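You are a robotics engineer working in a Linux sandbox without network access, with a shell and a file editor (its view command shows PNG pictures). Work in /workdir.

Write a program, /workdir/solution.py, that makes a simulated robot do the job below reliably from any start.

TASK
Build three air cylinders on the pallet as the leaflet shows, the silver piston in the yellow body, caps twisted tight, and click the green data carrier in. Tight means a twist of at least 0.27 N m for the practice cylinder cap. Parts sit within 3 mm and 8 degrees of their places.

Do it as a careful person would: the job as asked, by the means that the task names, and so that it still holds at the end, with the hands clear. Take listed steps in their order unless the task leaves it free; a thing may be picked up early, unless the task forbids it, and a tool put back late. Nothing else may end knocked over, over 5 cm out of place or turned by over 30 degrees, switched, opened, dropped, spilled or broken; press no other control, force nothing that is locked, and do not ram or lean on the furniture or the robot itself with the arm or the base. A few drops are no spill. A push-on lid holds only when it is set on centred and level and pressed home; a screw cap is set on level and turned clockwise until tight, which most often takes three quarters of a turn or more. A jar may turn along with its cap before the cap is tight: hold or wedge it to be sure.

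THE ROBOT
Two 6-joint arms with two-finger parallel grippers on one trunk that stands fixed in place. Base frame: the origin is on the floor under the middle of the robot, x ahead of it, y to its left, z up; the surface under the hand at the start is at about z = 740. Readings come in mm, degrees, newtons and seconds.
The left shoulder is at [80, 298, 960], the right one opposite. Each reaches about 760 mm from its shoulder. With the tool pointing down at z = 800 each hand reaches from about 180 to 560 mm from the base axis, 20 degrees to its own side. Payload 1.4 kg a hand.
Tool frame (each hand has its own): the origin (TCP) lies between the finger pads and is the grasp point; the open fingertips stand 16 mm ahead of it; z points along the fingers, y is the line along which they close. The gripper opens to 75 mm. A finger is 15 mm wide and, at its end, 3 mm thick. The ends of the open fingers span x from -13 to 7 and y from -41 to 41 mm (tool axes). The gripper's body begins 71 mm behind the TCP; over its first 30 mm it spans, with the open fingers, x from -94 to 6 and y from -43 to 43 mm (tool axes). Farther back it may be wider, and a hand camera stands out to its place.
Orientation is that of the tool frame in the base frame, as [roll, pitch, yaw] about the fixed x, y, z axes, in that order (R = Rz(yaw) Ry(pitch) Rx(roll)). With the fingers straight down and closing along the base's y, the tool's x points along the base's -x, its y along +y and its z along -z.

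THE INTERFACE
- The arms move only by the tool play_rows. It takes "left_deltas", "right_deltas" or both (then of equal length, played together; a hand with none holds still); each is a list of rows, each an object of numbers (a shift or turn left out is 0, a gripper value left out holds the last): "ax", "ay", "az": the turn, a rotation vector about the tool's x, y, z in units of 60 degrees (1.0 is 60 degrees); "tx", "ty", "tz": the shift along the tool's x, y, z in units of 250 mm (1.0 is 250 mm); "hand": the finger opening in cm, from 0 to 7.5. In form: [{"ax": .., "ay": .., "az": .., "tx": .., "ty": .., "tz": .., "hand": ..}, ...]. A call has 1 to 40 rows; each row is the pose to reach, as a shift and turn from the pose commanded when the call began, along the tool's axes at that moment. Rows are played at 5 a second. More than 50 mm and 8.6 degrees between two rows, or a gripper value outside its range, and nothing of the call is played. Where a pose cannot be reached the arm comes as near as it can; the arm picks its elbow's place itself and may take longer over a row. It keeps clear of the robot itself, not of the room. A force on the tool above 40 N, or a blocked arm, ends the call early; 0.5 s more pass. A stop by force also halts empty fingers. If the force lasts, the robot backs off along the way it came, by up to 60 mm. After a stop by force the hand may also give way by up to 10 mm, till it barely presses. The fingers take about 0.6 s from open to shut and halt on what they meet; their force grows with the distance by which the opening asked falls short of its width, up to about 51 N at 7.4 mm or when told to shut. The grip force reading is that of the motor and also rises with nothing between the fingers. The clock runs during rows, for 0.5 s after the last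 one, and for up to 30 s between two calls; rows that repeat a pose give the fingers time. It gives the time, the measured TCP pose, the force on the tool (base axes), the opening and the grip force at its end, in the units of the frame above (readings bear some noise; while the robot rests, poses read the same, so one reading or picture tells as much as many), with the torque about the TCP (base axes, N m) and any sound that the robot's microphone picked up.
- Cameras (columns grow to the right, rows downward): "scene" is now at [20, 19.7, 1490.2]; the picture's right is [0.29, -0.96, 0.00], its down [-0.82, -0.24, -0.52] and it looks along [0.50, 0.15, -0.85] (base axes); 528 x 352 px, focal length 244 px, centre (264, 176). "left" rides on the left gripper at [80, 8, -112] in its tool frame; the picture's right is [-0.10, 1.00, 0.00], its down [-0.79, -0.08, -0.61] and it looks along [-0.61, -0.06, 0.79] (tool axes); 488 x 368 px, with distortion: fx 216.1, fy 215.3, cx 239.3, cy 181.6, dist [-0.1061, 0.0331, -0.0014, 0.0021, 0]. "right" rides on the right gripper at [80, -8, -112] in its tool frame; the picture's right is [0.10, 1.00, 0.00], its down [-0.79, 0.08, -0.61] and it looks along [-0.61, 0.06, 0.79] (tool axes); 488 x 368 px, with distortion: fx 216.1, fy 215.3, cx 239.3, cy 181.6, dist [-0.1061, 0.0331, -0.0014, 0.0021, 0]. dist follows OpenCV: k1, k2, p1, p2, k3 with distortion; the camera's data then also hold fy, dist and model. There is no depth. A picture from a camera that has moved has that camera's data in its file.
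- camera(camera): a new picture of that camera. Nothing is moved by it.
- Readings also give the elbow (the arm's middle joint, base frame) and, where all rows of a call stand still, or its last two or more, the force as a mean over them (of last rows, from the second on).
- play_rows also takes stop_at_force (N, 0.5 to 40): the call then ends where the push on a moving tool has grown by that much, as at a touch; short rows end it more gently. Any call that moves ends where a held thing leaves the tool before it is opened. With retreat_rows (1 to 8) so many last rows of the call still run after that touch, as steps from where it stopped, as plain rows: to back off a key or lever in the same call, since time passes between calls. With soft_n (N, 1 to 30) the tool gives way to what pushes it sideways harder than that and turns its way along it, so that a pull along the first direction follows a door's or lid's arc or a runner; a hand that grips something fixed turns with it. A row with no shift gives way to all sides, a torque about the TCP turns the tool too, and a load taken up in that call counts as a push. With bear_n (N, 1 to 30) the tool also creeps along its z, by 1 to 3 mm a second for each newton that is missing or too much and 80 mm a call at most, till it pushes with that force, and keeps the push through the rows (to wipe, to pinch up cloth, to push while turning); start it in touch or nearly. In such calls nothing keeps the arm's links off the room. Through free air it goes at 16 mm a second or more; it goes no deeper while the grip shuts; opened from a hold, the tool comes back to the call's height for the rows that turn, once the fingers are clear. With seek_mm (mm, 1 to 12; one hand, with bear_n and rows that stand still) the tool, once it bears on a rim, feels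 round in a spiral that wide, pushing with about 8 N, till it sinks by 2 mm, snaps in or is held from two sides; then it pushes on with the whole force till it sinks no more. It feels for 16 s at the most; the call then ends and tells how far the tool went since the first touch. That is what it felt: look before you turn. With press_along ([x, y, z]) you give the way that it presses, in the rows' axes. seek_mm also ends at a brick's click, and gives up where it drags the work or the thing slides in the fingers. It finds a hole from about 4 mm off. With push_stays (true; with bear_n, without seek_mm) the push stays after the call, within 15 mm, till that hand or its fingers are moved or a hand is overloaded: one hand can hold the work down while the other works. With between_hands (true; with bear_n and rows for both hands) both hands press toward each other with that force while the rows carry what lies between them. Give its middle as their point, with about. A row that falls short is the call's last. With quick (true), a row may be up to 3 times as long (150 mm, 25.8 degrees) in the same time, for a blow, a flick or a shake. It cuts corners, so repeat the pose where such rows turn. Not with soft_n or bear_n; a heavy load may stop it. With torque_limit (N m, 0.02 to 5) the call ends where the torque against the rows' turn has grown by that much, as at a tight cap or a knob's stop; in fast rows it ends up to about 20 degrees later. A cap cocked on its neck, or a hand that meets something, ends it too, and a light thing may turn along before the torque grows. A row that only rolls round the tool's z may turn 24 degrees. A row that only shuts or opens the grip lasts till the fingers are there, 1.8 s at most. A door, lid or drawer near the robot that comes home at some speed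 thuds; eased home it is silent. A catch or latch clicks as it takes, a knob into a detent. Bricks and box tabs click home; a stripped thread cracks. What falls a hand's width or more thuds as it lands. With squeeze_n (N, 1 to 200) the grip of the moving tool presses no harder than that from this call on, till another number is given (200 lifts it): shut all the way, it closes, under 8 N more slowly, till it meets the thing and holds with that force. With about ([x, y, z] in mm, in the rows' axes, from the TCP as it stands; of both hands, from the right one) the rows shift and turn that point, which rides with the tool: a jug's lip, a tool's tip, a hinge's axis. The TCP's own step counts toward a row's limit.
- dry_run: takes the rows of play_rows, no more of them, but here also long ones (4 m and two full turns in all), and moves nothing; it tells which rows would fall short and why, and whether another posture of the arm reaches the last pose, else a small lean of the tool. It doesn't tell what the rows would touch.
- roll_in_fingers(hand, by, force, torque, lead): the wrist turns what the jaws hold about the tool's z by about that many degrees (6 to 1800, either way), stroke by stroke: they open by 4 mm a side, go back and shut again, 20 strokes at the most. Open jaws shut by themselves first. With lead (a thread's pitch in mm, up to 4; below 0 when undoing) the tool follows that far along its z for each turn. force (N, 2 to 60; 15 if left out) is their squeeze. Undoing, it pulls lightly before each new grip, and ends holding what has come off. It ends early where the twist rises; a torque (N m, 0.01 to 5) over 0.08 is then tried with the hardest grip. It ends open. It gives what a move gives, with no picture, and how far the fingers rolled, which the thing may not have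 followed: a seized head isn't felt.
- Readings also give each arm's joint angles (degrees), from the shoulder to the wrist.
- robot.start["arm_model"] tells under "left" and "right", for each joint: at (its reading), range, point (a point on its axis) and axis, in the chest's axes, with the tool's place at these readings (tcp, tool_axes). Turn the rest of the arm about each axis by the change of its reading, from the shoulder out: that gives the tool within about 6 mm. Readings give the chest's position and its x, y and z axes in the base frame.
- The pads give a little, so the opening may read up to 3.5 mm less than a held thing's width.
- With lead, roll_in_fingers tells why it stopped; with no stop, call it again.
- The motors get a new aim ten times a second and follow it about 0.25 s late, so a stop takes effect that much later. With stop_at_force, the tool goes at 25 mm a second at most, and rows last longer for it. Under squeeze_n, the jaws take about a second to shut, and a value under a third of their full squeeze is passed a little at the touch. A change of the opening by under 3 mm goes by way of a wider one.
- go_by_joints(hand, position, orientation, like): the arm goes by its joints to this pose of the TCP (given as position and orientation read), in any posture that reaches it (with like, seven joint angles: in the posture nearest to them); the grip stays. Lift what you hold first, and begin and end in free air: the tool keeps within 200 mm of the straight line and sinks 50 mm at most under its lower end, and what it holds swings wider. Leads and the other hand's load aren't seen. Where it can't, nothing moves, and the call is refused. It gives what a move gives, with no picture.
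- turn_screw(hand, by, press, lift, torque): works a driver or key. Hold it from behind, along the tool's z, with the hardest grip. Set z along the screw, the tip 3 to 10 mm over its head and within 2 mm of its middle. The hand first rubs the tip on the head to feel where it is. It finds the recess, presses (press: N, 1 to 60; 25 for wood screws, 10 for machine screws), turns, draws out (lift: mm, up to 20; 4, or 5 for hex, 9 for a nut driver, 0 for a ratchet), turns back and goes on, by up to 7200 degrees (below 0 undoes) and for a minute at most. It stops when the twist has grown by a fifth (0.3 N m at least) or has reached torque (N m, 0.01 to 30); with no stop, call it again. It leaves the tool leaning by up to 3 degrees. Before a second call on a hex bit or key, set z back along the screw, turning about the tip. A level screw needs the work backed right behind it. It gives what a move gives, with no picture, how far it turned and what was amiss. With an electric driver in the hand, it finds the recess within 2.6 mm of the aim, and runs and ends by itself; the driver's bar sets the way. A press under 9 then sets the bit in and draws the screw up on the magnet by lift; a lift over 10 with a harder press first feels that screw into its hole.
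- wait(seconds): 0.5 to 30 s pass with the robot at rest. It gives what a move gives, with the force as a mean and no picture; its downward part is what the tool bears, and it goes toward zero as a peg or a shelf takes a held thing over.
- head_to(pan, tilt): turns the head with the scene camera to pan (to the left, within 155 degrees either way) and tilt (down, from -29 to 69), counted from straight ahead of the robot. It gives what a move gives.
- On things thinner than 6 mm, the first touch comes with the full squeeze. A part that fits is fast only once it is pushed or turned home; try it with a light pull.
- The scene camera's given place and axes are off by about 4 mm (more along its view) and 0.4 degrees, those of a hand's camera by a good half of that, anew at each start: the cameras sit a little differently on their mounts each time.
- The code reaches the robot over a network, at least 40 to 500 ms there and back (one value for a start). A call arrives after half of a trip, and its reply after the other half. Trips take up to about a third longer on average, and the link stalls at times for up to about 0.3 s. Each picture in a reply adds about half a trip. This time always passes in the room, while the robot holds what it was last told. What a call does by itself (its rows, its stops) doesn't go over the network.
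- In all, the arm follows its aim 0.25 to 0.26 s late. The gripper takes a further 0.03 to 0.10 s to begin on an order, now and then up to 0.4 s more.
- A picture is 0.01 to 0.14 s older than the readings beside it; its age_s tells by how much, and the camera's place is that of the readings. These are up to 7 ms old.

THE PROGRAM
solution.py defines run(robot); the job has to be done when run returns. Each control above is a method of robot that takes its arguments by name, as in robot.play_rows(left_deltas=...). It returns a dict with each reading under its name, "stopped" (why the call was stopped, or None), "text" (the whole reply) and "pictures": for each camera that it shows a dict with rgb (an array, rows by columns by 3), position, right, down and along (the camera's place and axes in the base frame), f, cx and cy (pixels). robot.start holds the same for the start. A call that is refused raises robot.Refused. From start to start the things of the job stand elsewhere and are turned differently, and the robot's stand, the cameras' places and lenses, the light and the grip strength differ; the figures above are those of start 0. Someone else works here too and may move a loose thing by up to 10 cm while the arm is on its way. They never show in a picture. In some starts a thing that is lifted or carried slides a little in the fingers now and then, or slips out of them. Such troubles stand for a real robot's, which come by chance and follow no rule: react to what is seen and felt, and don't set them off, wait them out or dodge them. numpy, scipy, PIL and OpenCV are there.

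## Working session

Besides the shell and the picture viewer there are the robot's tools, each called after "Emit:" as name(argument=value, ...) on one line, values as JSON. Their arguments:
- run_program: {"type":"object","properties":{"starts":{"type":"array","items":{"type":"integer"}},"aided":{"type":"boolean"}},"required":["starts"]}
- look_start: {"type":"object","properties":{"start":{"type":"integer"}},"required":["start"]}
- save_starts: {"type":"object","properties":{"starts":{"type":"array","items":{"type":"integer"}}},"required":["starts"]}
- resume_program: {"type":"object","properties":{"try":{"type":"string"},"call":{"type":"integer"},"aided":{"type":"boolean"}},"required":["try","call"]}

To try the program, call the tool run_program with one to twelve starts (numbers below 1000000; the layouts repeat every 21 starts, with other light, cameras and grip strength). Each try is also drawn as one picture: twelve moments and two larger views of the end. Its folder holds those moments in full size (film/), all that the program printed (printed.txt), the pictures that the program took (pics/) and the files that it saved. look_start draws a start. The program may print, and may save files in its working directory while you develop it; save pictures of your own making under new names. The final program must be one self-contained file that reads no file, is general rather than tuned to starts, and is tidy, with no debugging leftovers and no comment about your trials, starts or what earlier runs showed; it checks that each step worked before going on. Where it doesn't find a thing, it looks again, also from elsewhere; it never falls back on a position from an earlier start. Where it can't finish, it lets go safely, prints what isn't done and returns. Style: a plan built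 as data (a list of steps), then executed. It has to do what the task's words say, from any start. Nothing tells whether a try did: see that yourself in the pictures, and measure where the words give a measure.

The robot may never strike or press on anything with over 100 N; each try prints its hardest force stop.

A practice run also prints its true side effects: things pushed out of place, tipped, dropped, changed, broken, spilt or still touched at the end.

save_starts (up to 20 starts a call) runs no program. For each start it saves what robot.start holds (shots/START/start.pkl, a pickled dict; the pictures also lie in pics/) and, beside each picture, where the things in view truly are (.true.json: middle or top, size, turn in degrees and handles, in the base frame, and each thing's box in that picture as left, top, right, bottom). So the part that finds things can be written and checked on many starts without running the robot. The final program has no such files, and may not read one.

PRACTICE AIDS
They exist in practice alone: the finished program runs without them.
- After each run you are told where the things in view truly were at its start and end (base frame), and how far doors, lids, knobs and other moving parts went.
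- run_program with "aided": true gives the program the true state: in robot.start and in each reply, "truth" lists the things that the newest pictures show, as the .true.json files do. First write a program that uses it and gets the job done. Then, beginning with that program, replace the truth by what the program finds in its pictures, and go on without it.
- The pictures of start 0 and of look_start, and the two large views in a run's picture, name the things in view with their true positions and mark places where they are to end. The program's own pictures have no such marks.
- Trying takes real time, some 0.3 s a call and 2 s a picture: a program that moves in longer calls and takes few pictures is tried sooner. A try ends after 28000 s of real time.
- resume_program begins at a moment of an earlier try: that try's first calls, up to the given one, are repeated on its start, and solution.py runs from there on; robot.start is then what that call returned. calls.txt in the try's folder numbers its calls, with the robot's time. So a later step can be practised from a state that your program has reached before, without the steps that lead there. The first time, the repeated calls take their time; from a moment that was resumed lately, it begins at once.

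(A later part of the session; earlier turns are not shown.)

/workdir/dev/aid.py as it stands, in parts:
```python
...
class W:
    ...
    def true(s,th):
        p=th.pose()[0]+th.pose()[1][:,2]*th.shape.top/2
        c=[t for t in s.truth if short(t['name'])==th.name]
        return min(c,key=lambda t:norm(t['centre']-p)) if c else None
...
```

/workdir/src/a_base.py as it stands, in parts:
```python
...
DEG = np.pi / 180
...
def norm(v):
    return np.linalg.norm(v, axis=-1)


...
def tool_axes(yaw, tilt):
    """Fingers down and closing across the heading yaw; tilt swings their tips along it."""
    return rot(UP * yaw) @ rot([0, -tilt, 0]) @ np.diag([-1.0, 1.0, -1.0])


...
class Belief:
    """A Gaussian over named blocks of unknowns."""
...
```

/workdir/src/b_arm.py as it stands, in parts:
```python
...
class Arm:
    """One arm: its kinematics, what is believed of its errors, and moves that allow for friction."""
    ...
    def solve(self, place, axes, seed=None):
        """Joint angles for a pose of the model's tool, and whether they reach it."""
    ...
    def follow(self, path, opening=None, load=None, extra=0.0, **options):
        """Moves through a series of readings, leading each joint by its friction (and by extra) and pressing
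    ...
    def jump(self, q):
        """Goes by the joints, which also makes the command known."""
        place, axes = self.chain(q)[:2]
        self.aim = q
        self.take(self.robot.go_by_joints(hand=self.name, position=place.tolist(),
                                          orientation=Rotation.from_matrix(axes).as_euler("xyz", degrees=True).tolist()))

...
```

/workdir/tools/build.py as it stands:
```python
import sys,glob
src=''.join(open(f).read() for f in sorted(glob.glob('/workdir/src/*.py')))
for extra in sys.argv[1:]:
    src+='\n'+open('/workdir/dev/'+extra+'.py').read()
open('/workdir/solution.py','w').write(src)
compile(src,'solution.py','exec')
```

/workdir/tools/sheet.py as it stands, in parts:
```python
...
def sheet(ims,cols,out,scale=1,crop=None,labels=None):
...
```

```bash
cd /workdir && head -12 runs/024_start6/printed.txt | cut -c1-200; cat tools/sheet.py; cat > tmp/far.py <<'E'
import json,numpy as np
for s in range(21):
    th={}
    for c in ['scene','left','right']:
        for t in json.load(open(f'shots/{s}/pics/000_{c}.true.json'))['things']: th[(t['name'],tuple(t['centre']))]=t
    o=[]
    for (n,c),t in th.items():
        if any(k in n for k in('body','piston','spring','cap','carrier')) and 'board' not in n:
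            r=min(np.linalg.norm(np.array(c[:2])-(60,y)) for y in(300,-300))
            if r>575: o.append('%s(%d,%d)r%d'%(n.replace('practice ','').replace('cylinder ',''),c[0],c[1],r))
    print(s,*o)
E
python tmp/far.py
cat > dev/e16.py <<'E'
def run(robot):
    B=Belief(); arms={h:Arm(robot,B,h) for h in('left','right')}
    park=lambda a:a.solve(np.array([230,a.side*480,960.]),tool_axes(a.side*40*DEG,0))[0]
    for a in arms.values(): a.jump(park(a))
    robot.head_to(pan=8,tilt=60); robot.camera(camera='scene')
    for h,hs in (('left',(35,12,-12,-35)),('right',(35,12,-12))):
        a=arms[h]
        for r,t,order in ((400,-5,hs),(530,18,hs[::-1])):
            for hd in order:
                p=np.r_[a.points[0,:2]+r*np.array([np.cos(hd*DEG),np.sin(hd*DEG)]),880]
                q,ok=a.solve(p,tool_axes(hd*DEG,t*DEG)); a.follow([q]); robot.camera(camera=h)
                if not ok: print('no',h,r,hd)
        a.follow([park(a)])
E
python tools/build.py aid e16 log
```

```text
tilt 29.999999999999996 [605.82  96.5  762.  ]
look at  pallet q0.74 n111 s2 [-0.1  1.3  0.9] shell  q0.71 n139 s0 [-0.1 -0.  -0. ] white  q0.69 n162 s2 [ 0.2 -0.3  0.1]
trim [ 0.83 -0.04] 5 roll -0.0
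grip 47.1 29.8 [ 8.99  0.49 27.99]
look held  pallet q0.79 n194 s1 [0.  1.4 0.9] shell  q0.70 n122 s2 [ 0.6  0.2 -0.7] white  q0.64 n133 s1 [-0.1 -0.6 -0.1]
white body est-true [-1.1  1.5 -0.7] tilt 0 est 0.2 z [779.0, 809.0] yaw -3.0 [ 9.16 -0.01 28.1 ]
look over  pallet q0.86 n139 s3 [-0.1  0.8  0.6] white  q0.70 n132 s0 [ 0.  -0.   0.1]
trim [0.57 5.28] 5 trim [0.56 1.17] 10 down foot [ 0.3 -0.2  5. ] F [-12.6   4.8   2.3] w 47.1 None []
look after  pallet q0.88 n134 s1 [0.4 0.  0.3] white  q0.77 n138 s3 [-0.5 -1.1 -1.3]
white body est-true [ 0.5 -1.  -0.4] tilt 0 est 0.0 z [762.0, 792.0] yaw -17.0
look at  cap q0.84 n68 s2 [-0.6  0.3  0.5]
trim [0.76 0.72] 6 roll -0.8
import sys,pickle,numpy as np,cv2
from PIL import Image
def sheet(ims,cols,out,scale=1,crop=None,labels=None):
    o=[]
    for i,im in enumerate(ims):
        if crop: im=im[crop[1]:crop[3],crop[0]:crop[2]]
        im=cv2.resize(np.ascontiguousarray(im),None,fx=scale,fy=scale,interpolation=cv2.INTER_CUBIC)
        if labels: cv2.putText(im,str(labels[i]),(3,16),0,0.55,(255,255,0),1,cv2.LINE_AA)
        o.append(im)
    h=max(i.shape[0] for i in o); w=max(i.shape[1] for i in o); rows=-(-len(o)//cols)
    W=np.zeros((rows*h,cols*w,3),np.uint8)
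    for i,im in enumerate(o): W[(i//cols)*h:(i//cols)*h+im.shape[0],(i%cols)*w:(i%cols)*w+im.shape[1]]=im
    Image.fromarray(W).save(out)
def rgb(r): return list(r['pictures'].values())[0]['rgb']
0 silver piston(608,6)r621
1 black piston(637,79)r617 black piston(626,144)r587
2 red body(623,42)r619 spring(613,-68)r599
3 silver piston(635,-163)r591 white body(658,376)r602
4 red body(646,397)r593 black piston(598,28)r602
5 spring(614,-134)r578 spring(608,8)r620 black piston(639,-222)r584
6 yellow body(616,495)r589 data carrier(674,-214)r619
7 black piston(616,50)r609 yellow body(648,431)r602 white body(595,528)r581
8 red body(649,341)r590 spring(617,19)r623
9 red body(650,338)r591 silver piston(632,-158)r589 black piston(612,-57)r603
10 data carrier(615,110)r586
11 black piston(647,-86)r624
12 spring(649,45)r641 data carrier(650,-141)r611
13 data carrier(613,97)r589
14 red body(626,495)r598
15 white body(656,353)r598 black piston(604,-79)r587
16 black piston(621,-168)r576 spring(589,-17)r599 yellow body(640,371)r584
17 spring(630,-158)r587 white body(636,461)r598
18 silver piston(589,13)r601
19 yellow body(628,395)r575
20 black piston(598,3)r614 yellow body(591,552)r587 black piston(609,92)r587
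```

Emit:
run_program(starts=[22,23,25,27,28,36], aided=true)

```text
start 22: the program ran to its end; ended at 36 s after 34 calls; force stops 0; side effects: none; picture: runs/025_start22/film.png
truly, at the start (base frame, mm): practice pallet middle [471.0, 92.0, 754.0], turned -179.0 degrees; red practice cylinder body middle [577.0, -66.0, 755.0], turned 17.0 degrees; black practice piston middle [637.0, 79.0, 754.0], turned 161.0 degrees; practice spring middle [495.0, -319.0, 750.0], turned -42.0 degrees; yellow practice cylinder body middle [553.0, 456.0, 755.0], turned -88.0 degrees; silver practice piston middle [469.0, -174.0, 754.0], turned 178.0 degrees; practice spring middle [424.0, -238.0, 750.0], turned 128.0 degrees; white practice cylinder body middle [443.0, 355.0, 755.0], turned 20.0 degrees; black practice piston middle [626.0, 144.0, 754.0], turned -5.0 degrees; practice spring middle [421.0, -183.0, 750.0], turned 140.0 degrees; practice cylinder cap middle [615.0, 379.0, 768.0], turned -86.0 degrees; practice cylinder cap middle [621.0, 303.0, 768.0], turned -86.0 degrees; practice cylinder cap middle [627.0, 228.0, 768.0], turned -86.0 degrees; data carrier middle [496.0, -90.0, 750.0], turned -71.0 degrees; piston and spring board middle [560.0, -205.0, 747.0], turned -90.0 degrees; cylinder shell board middle [579.0, 300.0, 753.0], turned -86.0 degrees
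truly, at the end (base frame, mm): practice pallet middle [471.0, 92.0, 754.0], turned -179.0 degrees; red practice cylinder body middle [577.0, -66.0, 755.0], turned 17.0 degrees; black practice piston middle [637.0, 79.0, 754.0], turned 161.0 degrees; practice spring middle [495.0, -319.0, 750.0], turned -42.0 degrees; yellow practice cylinder body middle [553.0, 456.0, 755.0], turned -88.0 degrees; silver practice piston middle [469.0, -174.0, 754.0], turned 178.0 degrees; practice spring middle [424.0, -238.0, 750.0], turned 128.0 degrees; white practice cylinder body middle [443.0, 355.0, 755.0], turned 20.0 degrees; black practice piston middle [626.0, 144.0, 754.0], turned -5.0 degrees; practice spring middle [421.0, -183.0, 750.0], turned 140.0 degrees; practice cylinder cap middle [615.0, 379.0, 768.0], turned -86.0 degrees; practice cylinder cap middle [621.0, 303.0, 768.0], turned -86.0 degrees; practice cylinder cap middle [627.0, 228.0, 768.0], turned -86.0 degrees; data carrier middle [496.0, -90.0, 750.0], turned -71.0 degrees
calls 35 cpu 0

start 23: the program ran to its end; ended at 42 s after 34 calls; force stops 0; side effects: none; picture: runs/025_start23/film.png
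truly, at the start (base frame, mm): practice pallet middle [446.0, -11.0, 754.0], turned -178.0 degrees; red practice cylinder body middle [623.0, 42.0, 755.0], turned 170.0 degrees; black practice piston middle [429.0, -108.0, 754.0], turned 69.0 degrees; practice spring middle [415.0, -286.0, 750.0], turned -20.0 degrees; yellow practice cylinder body middle [401.0, 400.0, 755.0], turned -178.0 degrees; silver practice piston middle [662.0, -337.0, 754.0], turned -118.0 degrees; practice spring middle [613.0, -68.0, 750.0], turned -16.0 degrees; white practice cylinder body middle [489.0, 276.0, 766.0], turned 11.0 degrees; black practice piston middle [483.0, 88.0, 754.0], turned -21.0 degrees; practice spring middle [572.0, -130.0, 750.0], turned -21.0 degrees; practice cylinder cap middle [556.0, 367.0, 768.0], turned -79.0 degrees; practice cylinder cap middle [571.0, 292.0, 768.0], turned -79.0 degrees; practice cylinder cap middle [586.0, 218.0, 768.0], turned -79.0 degrees; data carrier middle [463.0, -386.0, 750.0], turned -32.0 degrees; piston and spring board middle [560.0, -255.0, 747.0], turned -90.0 degrees; cylinder shell board middle [530.0, 284.0, 753.0], turned -79.0 degrees
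truly, at the end (base frame, mm): practice pallet middle [446.0, -11.0, 754.0], turned -178.0 degrees; red practice cylinder body middle [623.0, 42.0, 755.0], turned 170.0 degrees; black practice piston middle [429.0, -108.0, 754.0], turned 69.0 degrees; practice spring middle [415.0, -286.0, 750.0], turned -20.0 degrees; yellow practice cylinder body middle [401.0, 400.0, 755.0], turned -178.0 degrees; silver practice piston middle [662.0, -337.0, 754.0], turned -118.0 degrees; white practice cylinder body middle [489.0, 276.0, 766.0], turned 11.0 degrees; black practice piston middle [483.0, 88.0, 754.0], turned -21.0 degrees; practice cylinder cap middle [556.0, 367.0, 768.0], turned -79.0 degrees; practice cylinder cap middle [571.0, 292.0, 768.0], turned -79.0 degrees; practice cylinder cap middle [586.0, 218.0, 768.0], turned -79.0 degrees; data carrier middle [463.0, -386.0, 750.0], turned -32.0 degrees; cylinder shell board middle [530.0, 284.0, 753.0], turned -79.0 degrees
calls 35 cpu 0

start 25: the program ran to its end; ended at 37 s after 34 calls; force stops 0; side effects: none; picture: runs/025_start25/film.png
truly, at the start (base frame, mm): practice pallet middle [491.0, 125.0, 754.0], turned -86.0 degrees; red practice cylinder body middle [646.0, 397.0, 755.0], turned -117.0 degrees; black practice piston middle [370.0, -29.0, 754.0], turned 172.0 degrees; practice spring middle [568.0, -247.0, 750.0], turned -79.0 degrees; yellow practice cylinder body middle [375.0, 381.0, 755.0], turned -122.0 degrees; silver practice piston middle [434.0, -228.0, 754.0], turned 151.0 degrees; practice spring middle [388.0, 175.0, 750.0], turned -126.0 degrees; white practice cylinder body middle [486.0, 520.0, 755.0], turned -178.0 degrees; black practice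 piston middle [598.0, 28.0, 754.0], turned -16.0 degrees; practice spring middle [613.0, -171.0, 750.0], turned 91.0 degrees; practice cylinder cap middle [579.0, 457.0, 768.0], turned -92.0 degrees; practice cylinder cap middle [577.0, 381.0, 768.0], turned -92.0 degrees; practice cylinder cap middle [575.0, 305.0, 768.0], turned -92.0 degrees; data carrier middle [374.0, 117.0, 750.0], turned 138.0 degrees; piston and spring board middle [491.0, -110.0, 747.0], turned -88.0 degrees; cylinder shell board middle [535.0, 382.0, 753.0], turned -92.0 degrees
truly, at the end (base frame, mm): practice pallet middle [491.0, 125.0, 754.0], turned -86.0 degrees; red practice cylinder body middle [646.0, 397.0, 755.0], turned -117.0 degrees; black practice piston middle [370.0, -29.0, 754.0], turned 172.0 degrees; practice spring middle [568.0, -247.0, 750.0], turned -79.0 degrees; yellow practice cylinder body middle [375.0, 381.0, 755.0], turned -122.0 degrees; silver practice piston middle [434.0, -228.0, 754.0], turned 151.0 degrees; white practice cylinder body middle [486.0, 520.0, 755.0], turned -178.0 degrees; practice spring middle [613.0, -171.0, 750.0], turned 91.0 degrees; practice cylinder cap middle [579.0, 457.0, 768.0], turned -92.0 degrees; practice cylinder cap middle [577.0, 381.0, 768.0], turned -92.0 degrees; practice cylinder cap middle [575.0, 305.0, 768.0], turned -92.0 degrees; data carrier middle [374.0, 117.0, 750.0], turned 138.0 degrees; cylinder shell board middle [535.0, 382.0, 753.0], turned -92.0 degrees
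calls 35 cpu 0

start 27: the program ran to its end; ended at 43 s after 34 calls; force stops 0; side effects: none; picture: runs/025_start27/film.png
truly, at the start (base frame, mm): practice pallet middle [532.0, 77.0, 754.0], turned 4.0 degrees; red practice cylinder body middle [509.0, 191.0, 755.0], turned 12.0 degrees; black practice piston middle [442.0, -163.0, 754.0], turned 178.0 degrees; practice spring middle [430.0, -99.0, 750.0], turned 91.0 degrees; yellow practice cylinder body middle [616.0, 495.0, 755.0], turned 13.0 degrees; silver practice piston middle [596.0, -291.0, 754.0], turned -66.0 degrees; practice spring middle [443.0, -250.0, 750.0], turned 69.0 degrees; white practice cylinder body middle [417.0, 254.0, 755.0], turned -3.0 degrees; black practice piston middle [418.0, -123.0, 754.0], turned -20.0 degrees; practice spring middle [433.0, -294.0, 750.0], turned -1.0 degrees; practice cylinder cap middle [602.0, 411.0, 768.0], turned -90.0 degrees; practice cylinder cap middle [602.0, 335.0, 768.0], turned -90.0 degrees; practice cylinder cap middle [602.0, 259.0, 768.0], turned -90.0 degrees; data carrier middle [674.0, -214.0, 750.0], turned 75.0 degrees; piston and spring board middle [560.0, -155.0, 747.0], turned -90.0 degrees; cylinder shell board middle [560.0, 335.0, 753.0], turned -90.0 degrees
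truly, at the end (base frame, mm): practice pallet middle [532.0, 77.0, 754.0], turned 4.0 degrees; red practice cylinder body middle [509.0, 191.0, 755.0], turned 12.0 degrees; black practice piston middle [442.0, -163.0, 754.0], turned 178.0 degrees; yellow practice cylinder body middle [616.0, 495.0, 755.0], turned 13.0 degrees; silver practice piston middle [596.0, -291.0, 754.0], turned -66.0 degrees; practice spring middle [443.0, -250.0, 750.0], turned 69.0 degrees; white practice cylinder body middle [417.0, 254.0, 755.0], turned -3.0 degrees; practice spring middle [433.0, -294.0, 750.0], turned -1.0 degrees; practice cylinder cap middle [602.0, 411.0, 768.0], turned -90.0 degrees; practice cylinder cap middle [602.0, 335.0, 768.0], turned -90.0 degrees; practice cylinder cap middle [602.0, 259.0, 768.0], turned -90.0 degrees; data carrier middle [674.0, -214.0, 750.0], turned 75.0 degrees; cylinder shell board middle [560.0, 335.0, 753.0], turned -90.0 degrees
calls 35 cpu 0

start 28: the program ran to its end; ended at 45 s after 34 calls; force stops 0; side effects: none; picture: runs/025_start28/film.png
truly, at the start (base frame, mm): practice pallet middle [370.0, 96.0, 754.0], turned 177.0 degrees; red practice cylinder body middle [366.0, 298.0, 755.0], turned 46.0 degrees; black practice piston middle [616.0, 50.0, 754.0], turned -87.0 degrees; practice spring middle [378.0, -106.0, 750.0], turned 88.0 degrees; yellow practice cylinder body middle [648.0, 431.0, 755.0], turned -134.0 degrees; silver practice piston middle [515.0, 69.0, 754.0], turned 172.0 degrees; practice spring middle [613.0, 198.0, 750.0], turned -172.0 degrees; white practice cylinder body middle [595.0, 528.0, 755.0], turned -100.0 degrees; black practice piston middle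 [401.0, -148.0, 754.0], turned -48.0 degrees; practice spring middle [419.0, -41.0, 750.0], turned 151.0 degrees; practice cylinder cap middle [554.0, 452.0, 768.0], turned -91.0 degrees; practice cylinder cap middle [553.0, 376.0, 768.0], turned -91.0 degrees; practice cylinder cap middle [551.0, 300.0, 768.0], turned -91.0 degrees; data carrier middle [563.0, 130.0, 750.0], turned -112.0 degrees; cylinder shell board middle [511.0, 377.0, 753.0], turned -91.0 degrees; piston and spring board middle [510.0, -105.0, 747.0], turned -90.0 degrees
truly, at the end (base frame, mm): practice pallet middle [370.0, 96.0, 754.0], turned 177.0 degrees; red practice cylinder body middle [366.0, 298.0, 755.0], turned 46.0 degrees; yellow practice cylinder body middle [648.0, 431.0, 755.0], turned -134.0 degrees; white practice cylinder body middle [595.0, 528.0, 755.0], turned -100.0 degrees; black practice piston middle [401.0, -148.0, 754.0], turned -48.0 degrees; practice cylinder cap middle [554.0, 452.0, 768.0], turned -91.0 degrees; practice cylinder cap middle [553.0, 376.0, 768.0], turned -91.0 degrees; practice cylinder cap middle [551.0, 300.0, 768.0], turned -91.0 degrees; data carrier middle [563.0, 130.0, 750.0], turned -112.0 degrees; cylinder shell board middle [511.0, 377.0, 753.0], turned -91.0 degrees
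calls 35 cpu 0

start 36: the program ran to its end; ended at 41 s after 34 calls; force stops 0; side effects: none; picture: runs/025_start36/film.png
truly, at the start (base frame, mm): practice pallet middle [552.0, 77.0, 754.0], turned 92.0 degrees; red practice cylinder body middle [534.0, 484.0, 755.0], turned -176.0 degrees; black practice piston middle [383.0, -279.0, 754.0], turned 126.0 degrees; practice spring middle [384.0, -167.0, 750.0], turned -91.0 degrees; yellow practice cylinder body middle [375.0, 213.0, 755.0], turned -24.0 degrees; silver practice piston middle [396.0, -35.0, 754.0], turned -11.0 degrees; practice spring middle [443.0, 124.0, 750.0], turned -107.0 degrees; white practice cylinder body middle [656.0, 353.0, 755.0], turned -133.0 degrees; black practice piston middle [604.0, -79.0, 754.0], turned 134.0 degrees; practice spring middle [407.0, -93.0, 750.0], turned 107.0 degrees; practice cylinder cap middle [566.0, 406.0, 768.0], turned -89.0 degrees; practice cylinder cap middle [567.0, 330.0, 768.0], turned -89.0 degrees; practice cylinder cap middle [569.0, 254.0, 768.0], turned -89.0 degrees; data carrier middle [443.0, 39.0, 750.0], turned -81.0 degrees; cylinder shell board middle [525.0, 330.0, 753.0], turned -89.0 degrees; piston and spring board middle [510.0, -155.0, 747.0], turned -90.0 degrees
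truly, at the end (base frame, mm): practice pallet middle [552.0, 77.0, 754.0], turned 92.0 degrees; red practice cylinder body middle [534.0, 484.0, 755.0], turned -176.0 degrees; black practice piston middle [383.0, -279.0, 754.0], turned 126.0 degrees; practice spring middle [384.0, -167.0, 750.0], turned -91.0 degrees; yellow practice cylinder body middle [375.0, 213.0, 755.0], turned -24.0 degrees; white practice cylinder body middle [656.0, 353.0, 755.0], turned -133.0 degrees; practice cylinder cap middle [566.0, 406.0, 768.0], turned -89.0 degrees; practice cylinder cap middle [567.0, 330.0, 768.0], turned -89.0 degrees; practice cylinder cap middle [569.0, 254.0, 768.0], turned -89.0 degrees; cylinder shell board middle [525.0, 330.0, 753.0], turned -89.0 degrees
calls 35 cpu 0
```

```bash
cd /workdir && python - <<'E'
import sys; sys.path.insert(0,'tools')
from sheet import *
L=pickle.load(open('runs/025_start25/log.pkl','rb'))
P=[(k['camera'],r['pictures'][k['camera']]['rgb']) for n,k,r in L if n=='camera']
ims=[P[0][1][:, 20:508]]+[P[i][1][::-1,::-1] for i in (2,4,6,8,10,11,12,13)]
sheet(ims,3,'tmp/a.png',scale=1.1)
E
```

```text
(no output)
```

View /workdir/tmp/a.png

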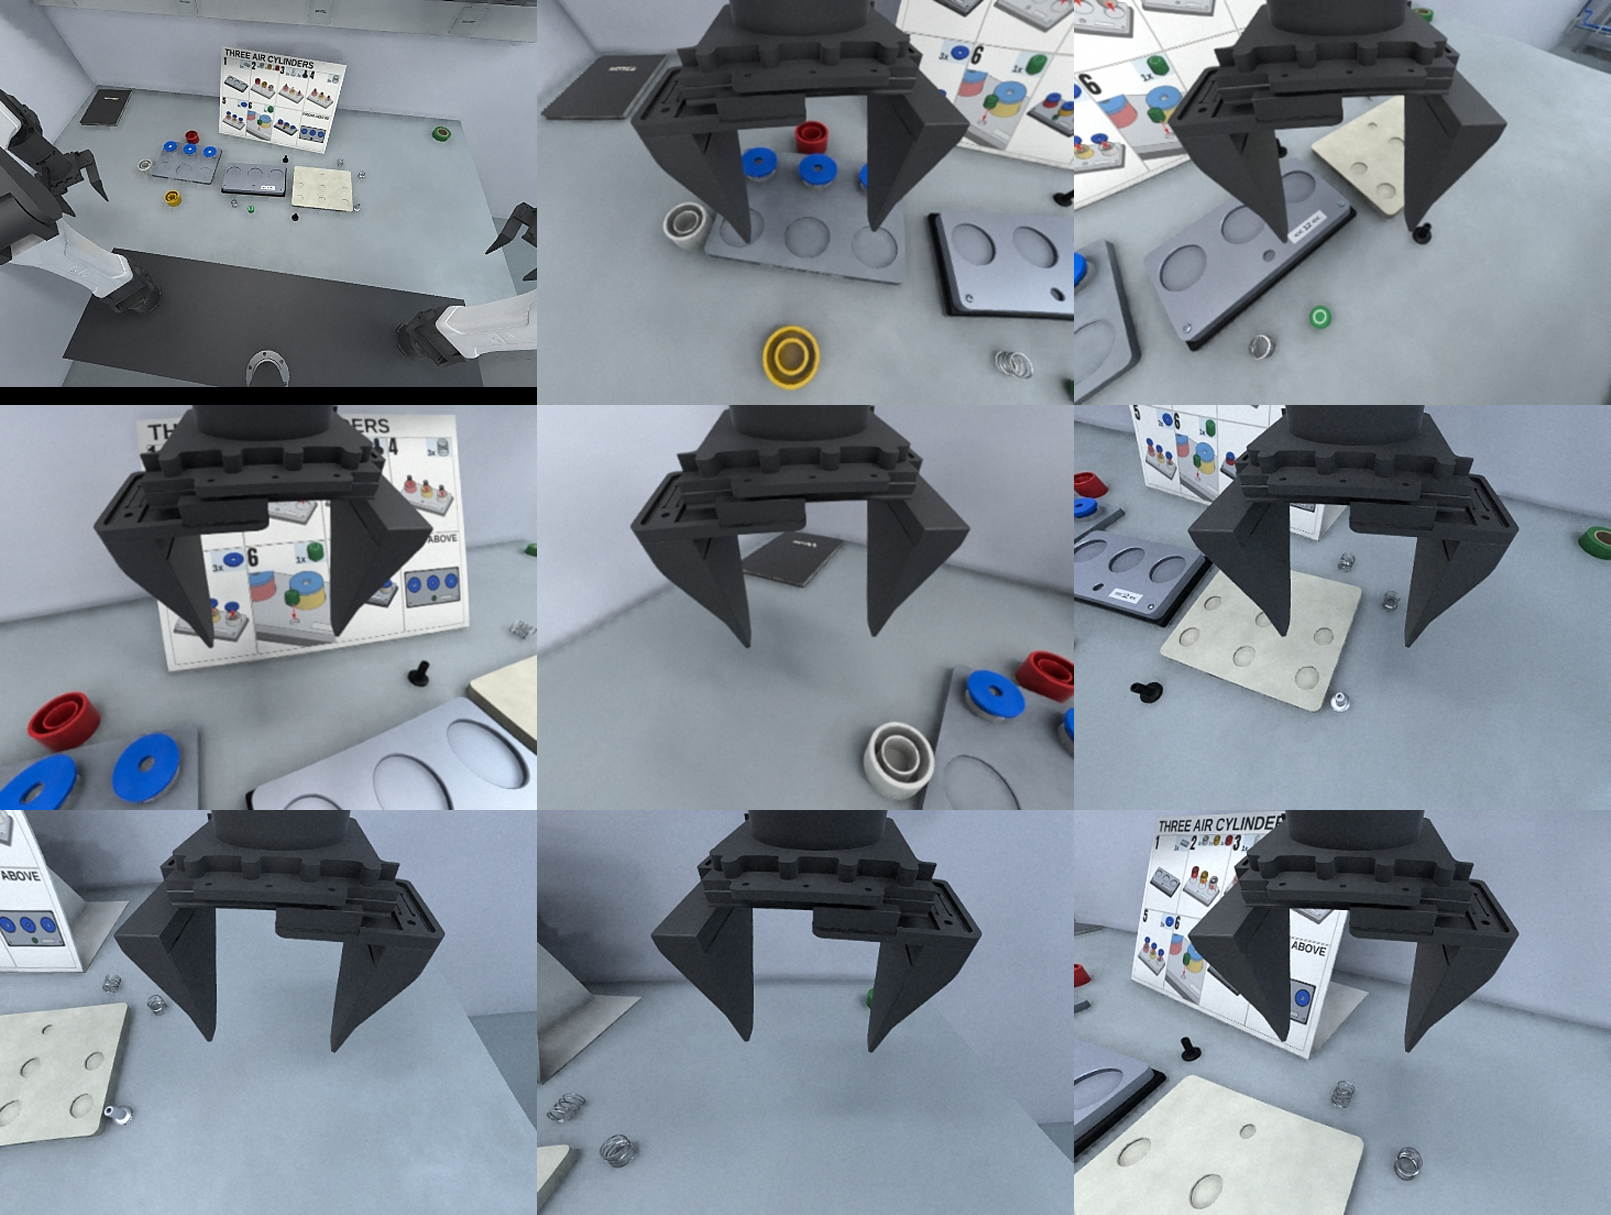

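```bash
cd /workdir && sed -i 's/((400,-5,hs),(530,18,hs\[::-1\]))/((350,-12,hs),(470,4,[x+12*(1 if h=="left" else -1)*0+12 for x in hs[::-1]] if h=="left" else [x+0 for x in (-24,0,24)]))/; s/),880\]/),915]/' dev/e16.py && cat dev/e16.py && python tools/build.py aid e16 log
```

```text
def run(robot):
    B=Belief(); arms={h:Arm(robot,B,h) for h in('left','right')}
    park=lambda a:a.solve(np.array([230,a.side*480,960.]),tool_axes(a.side*40*DEG,0))[0]
    for a in arms.values(): a.jump(park(a))
    robot.head_to(pan=8,tilt=60); robot.camera(camera='scene')
    for h,hs in (('left',(35,12,-12,-35)),('right',(35,12,-12))):
        a=arms[h]
        for r,t,order in ((350,-12,hs),(470,4,[x+12*(1 if h=="left" else -1)*0+12 for x in hs[::-1]] if h=="left" else [x+0 for x in (-24,0,24)])):
            for hd in order:
                p=np.r_[a.points[0,:2]+r*np.array([np.cos(hd*DEG),np.sin(hd*DEG)]),915]
                q,ok=a.solve(p,tool_axes(hd*DEG,t*DEG)); a.follow([q]); robot.camera(camera=h)
                if not ok: print('no',h,r,hd)
        a.follow([park(a)])
```

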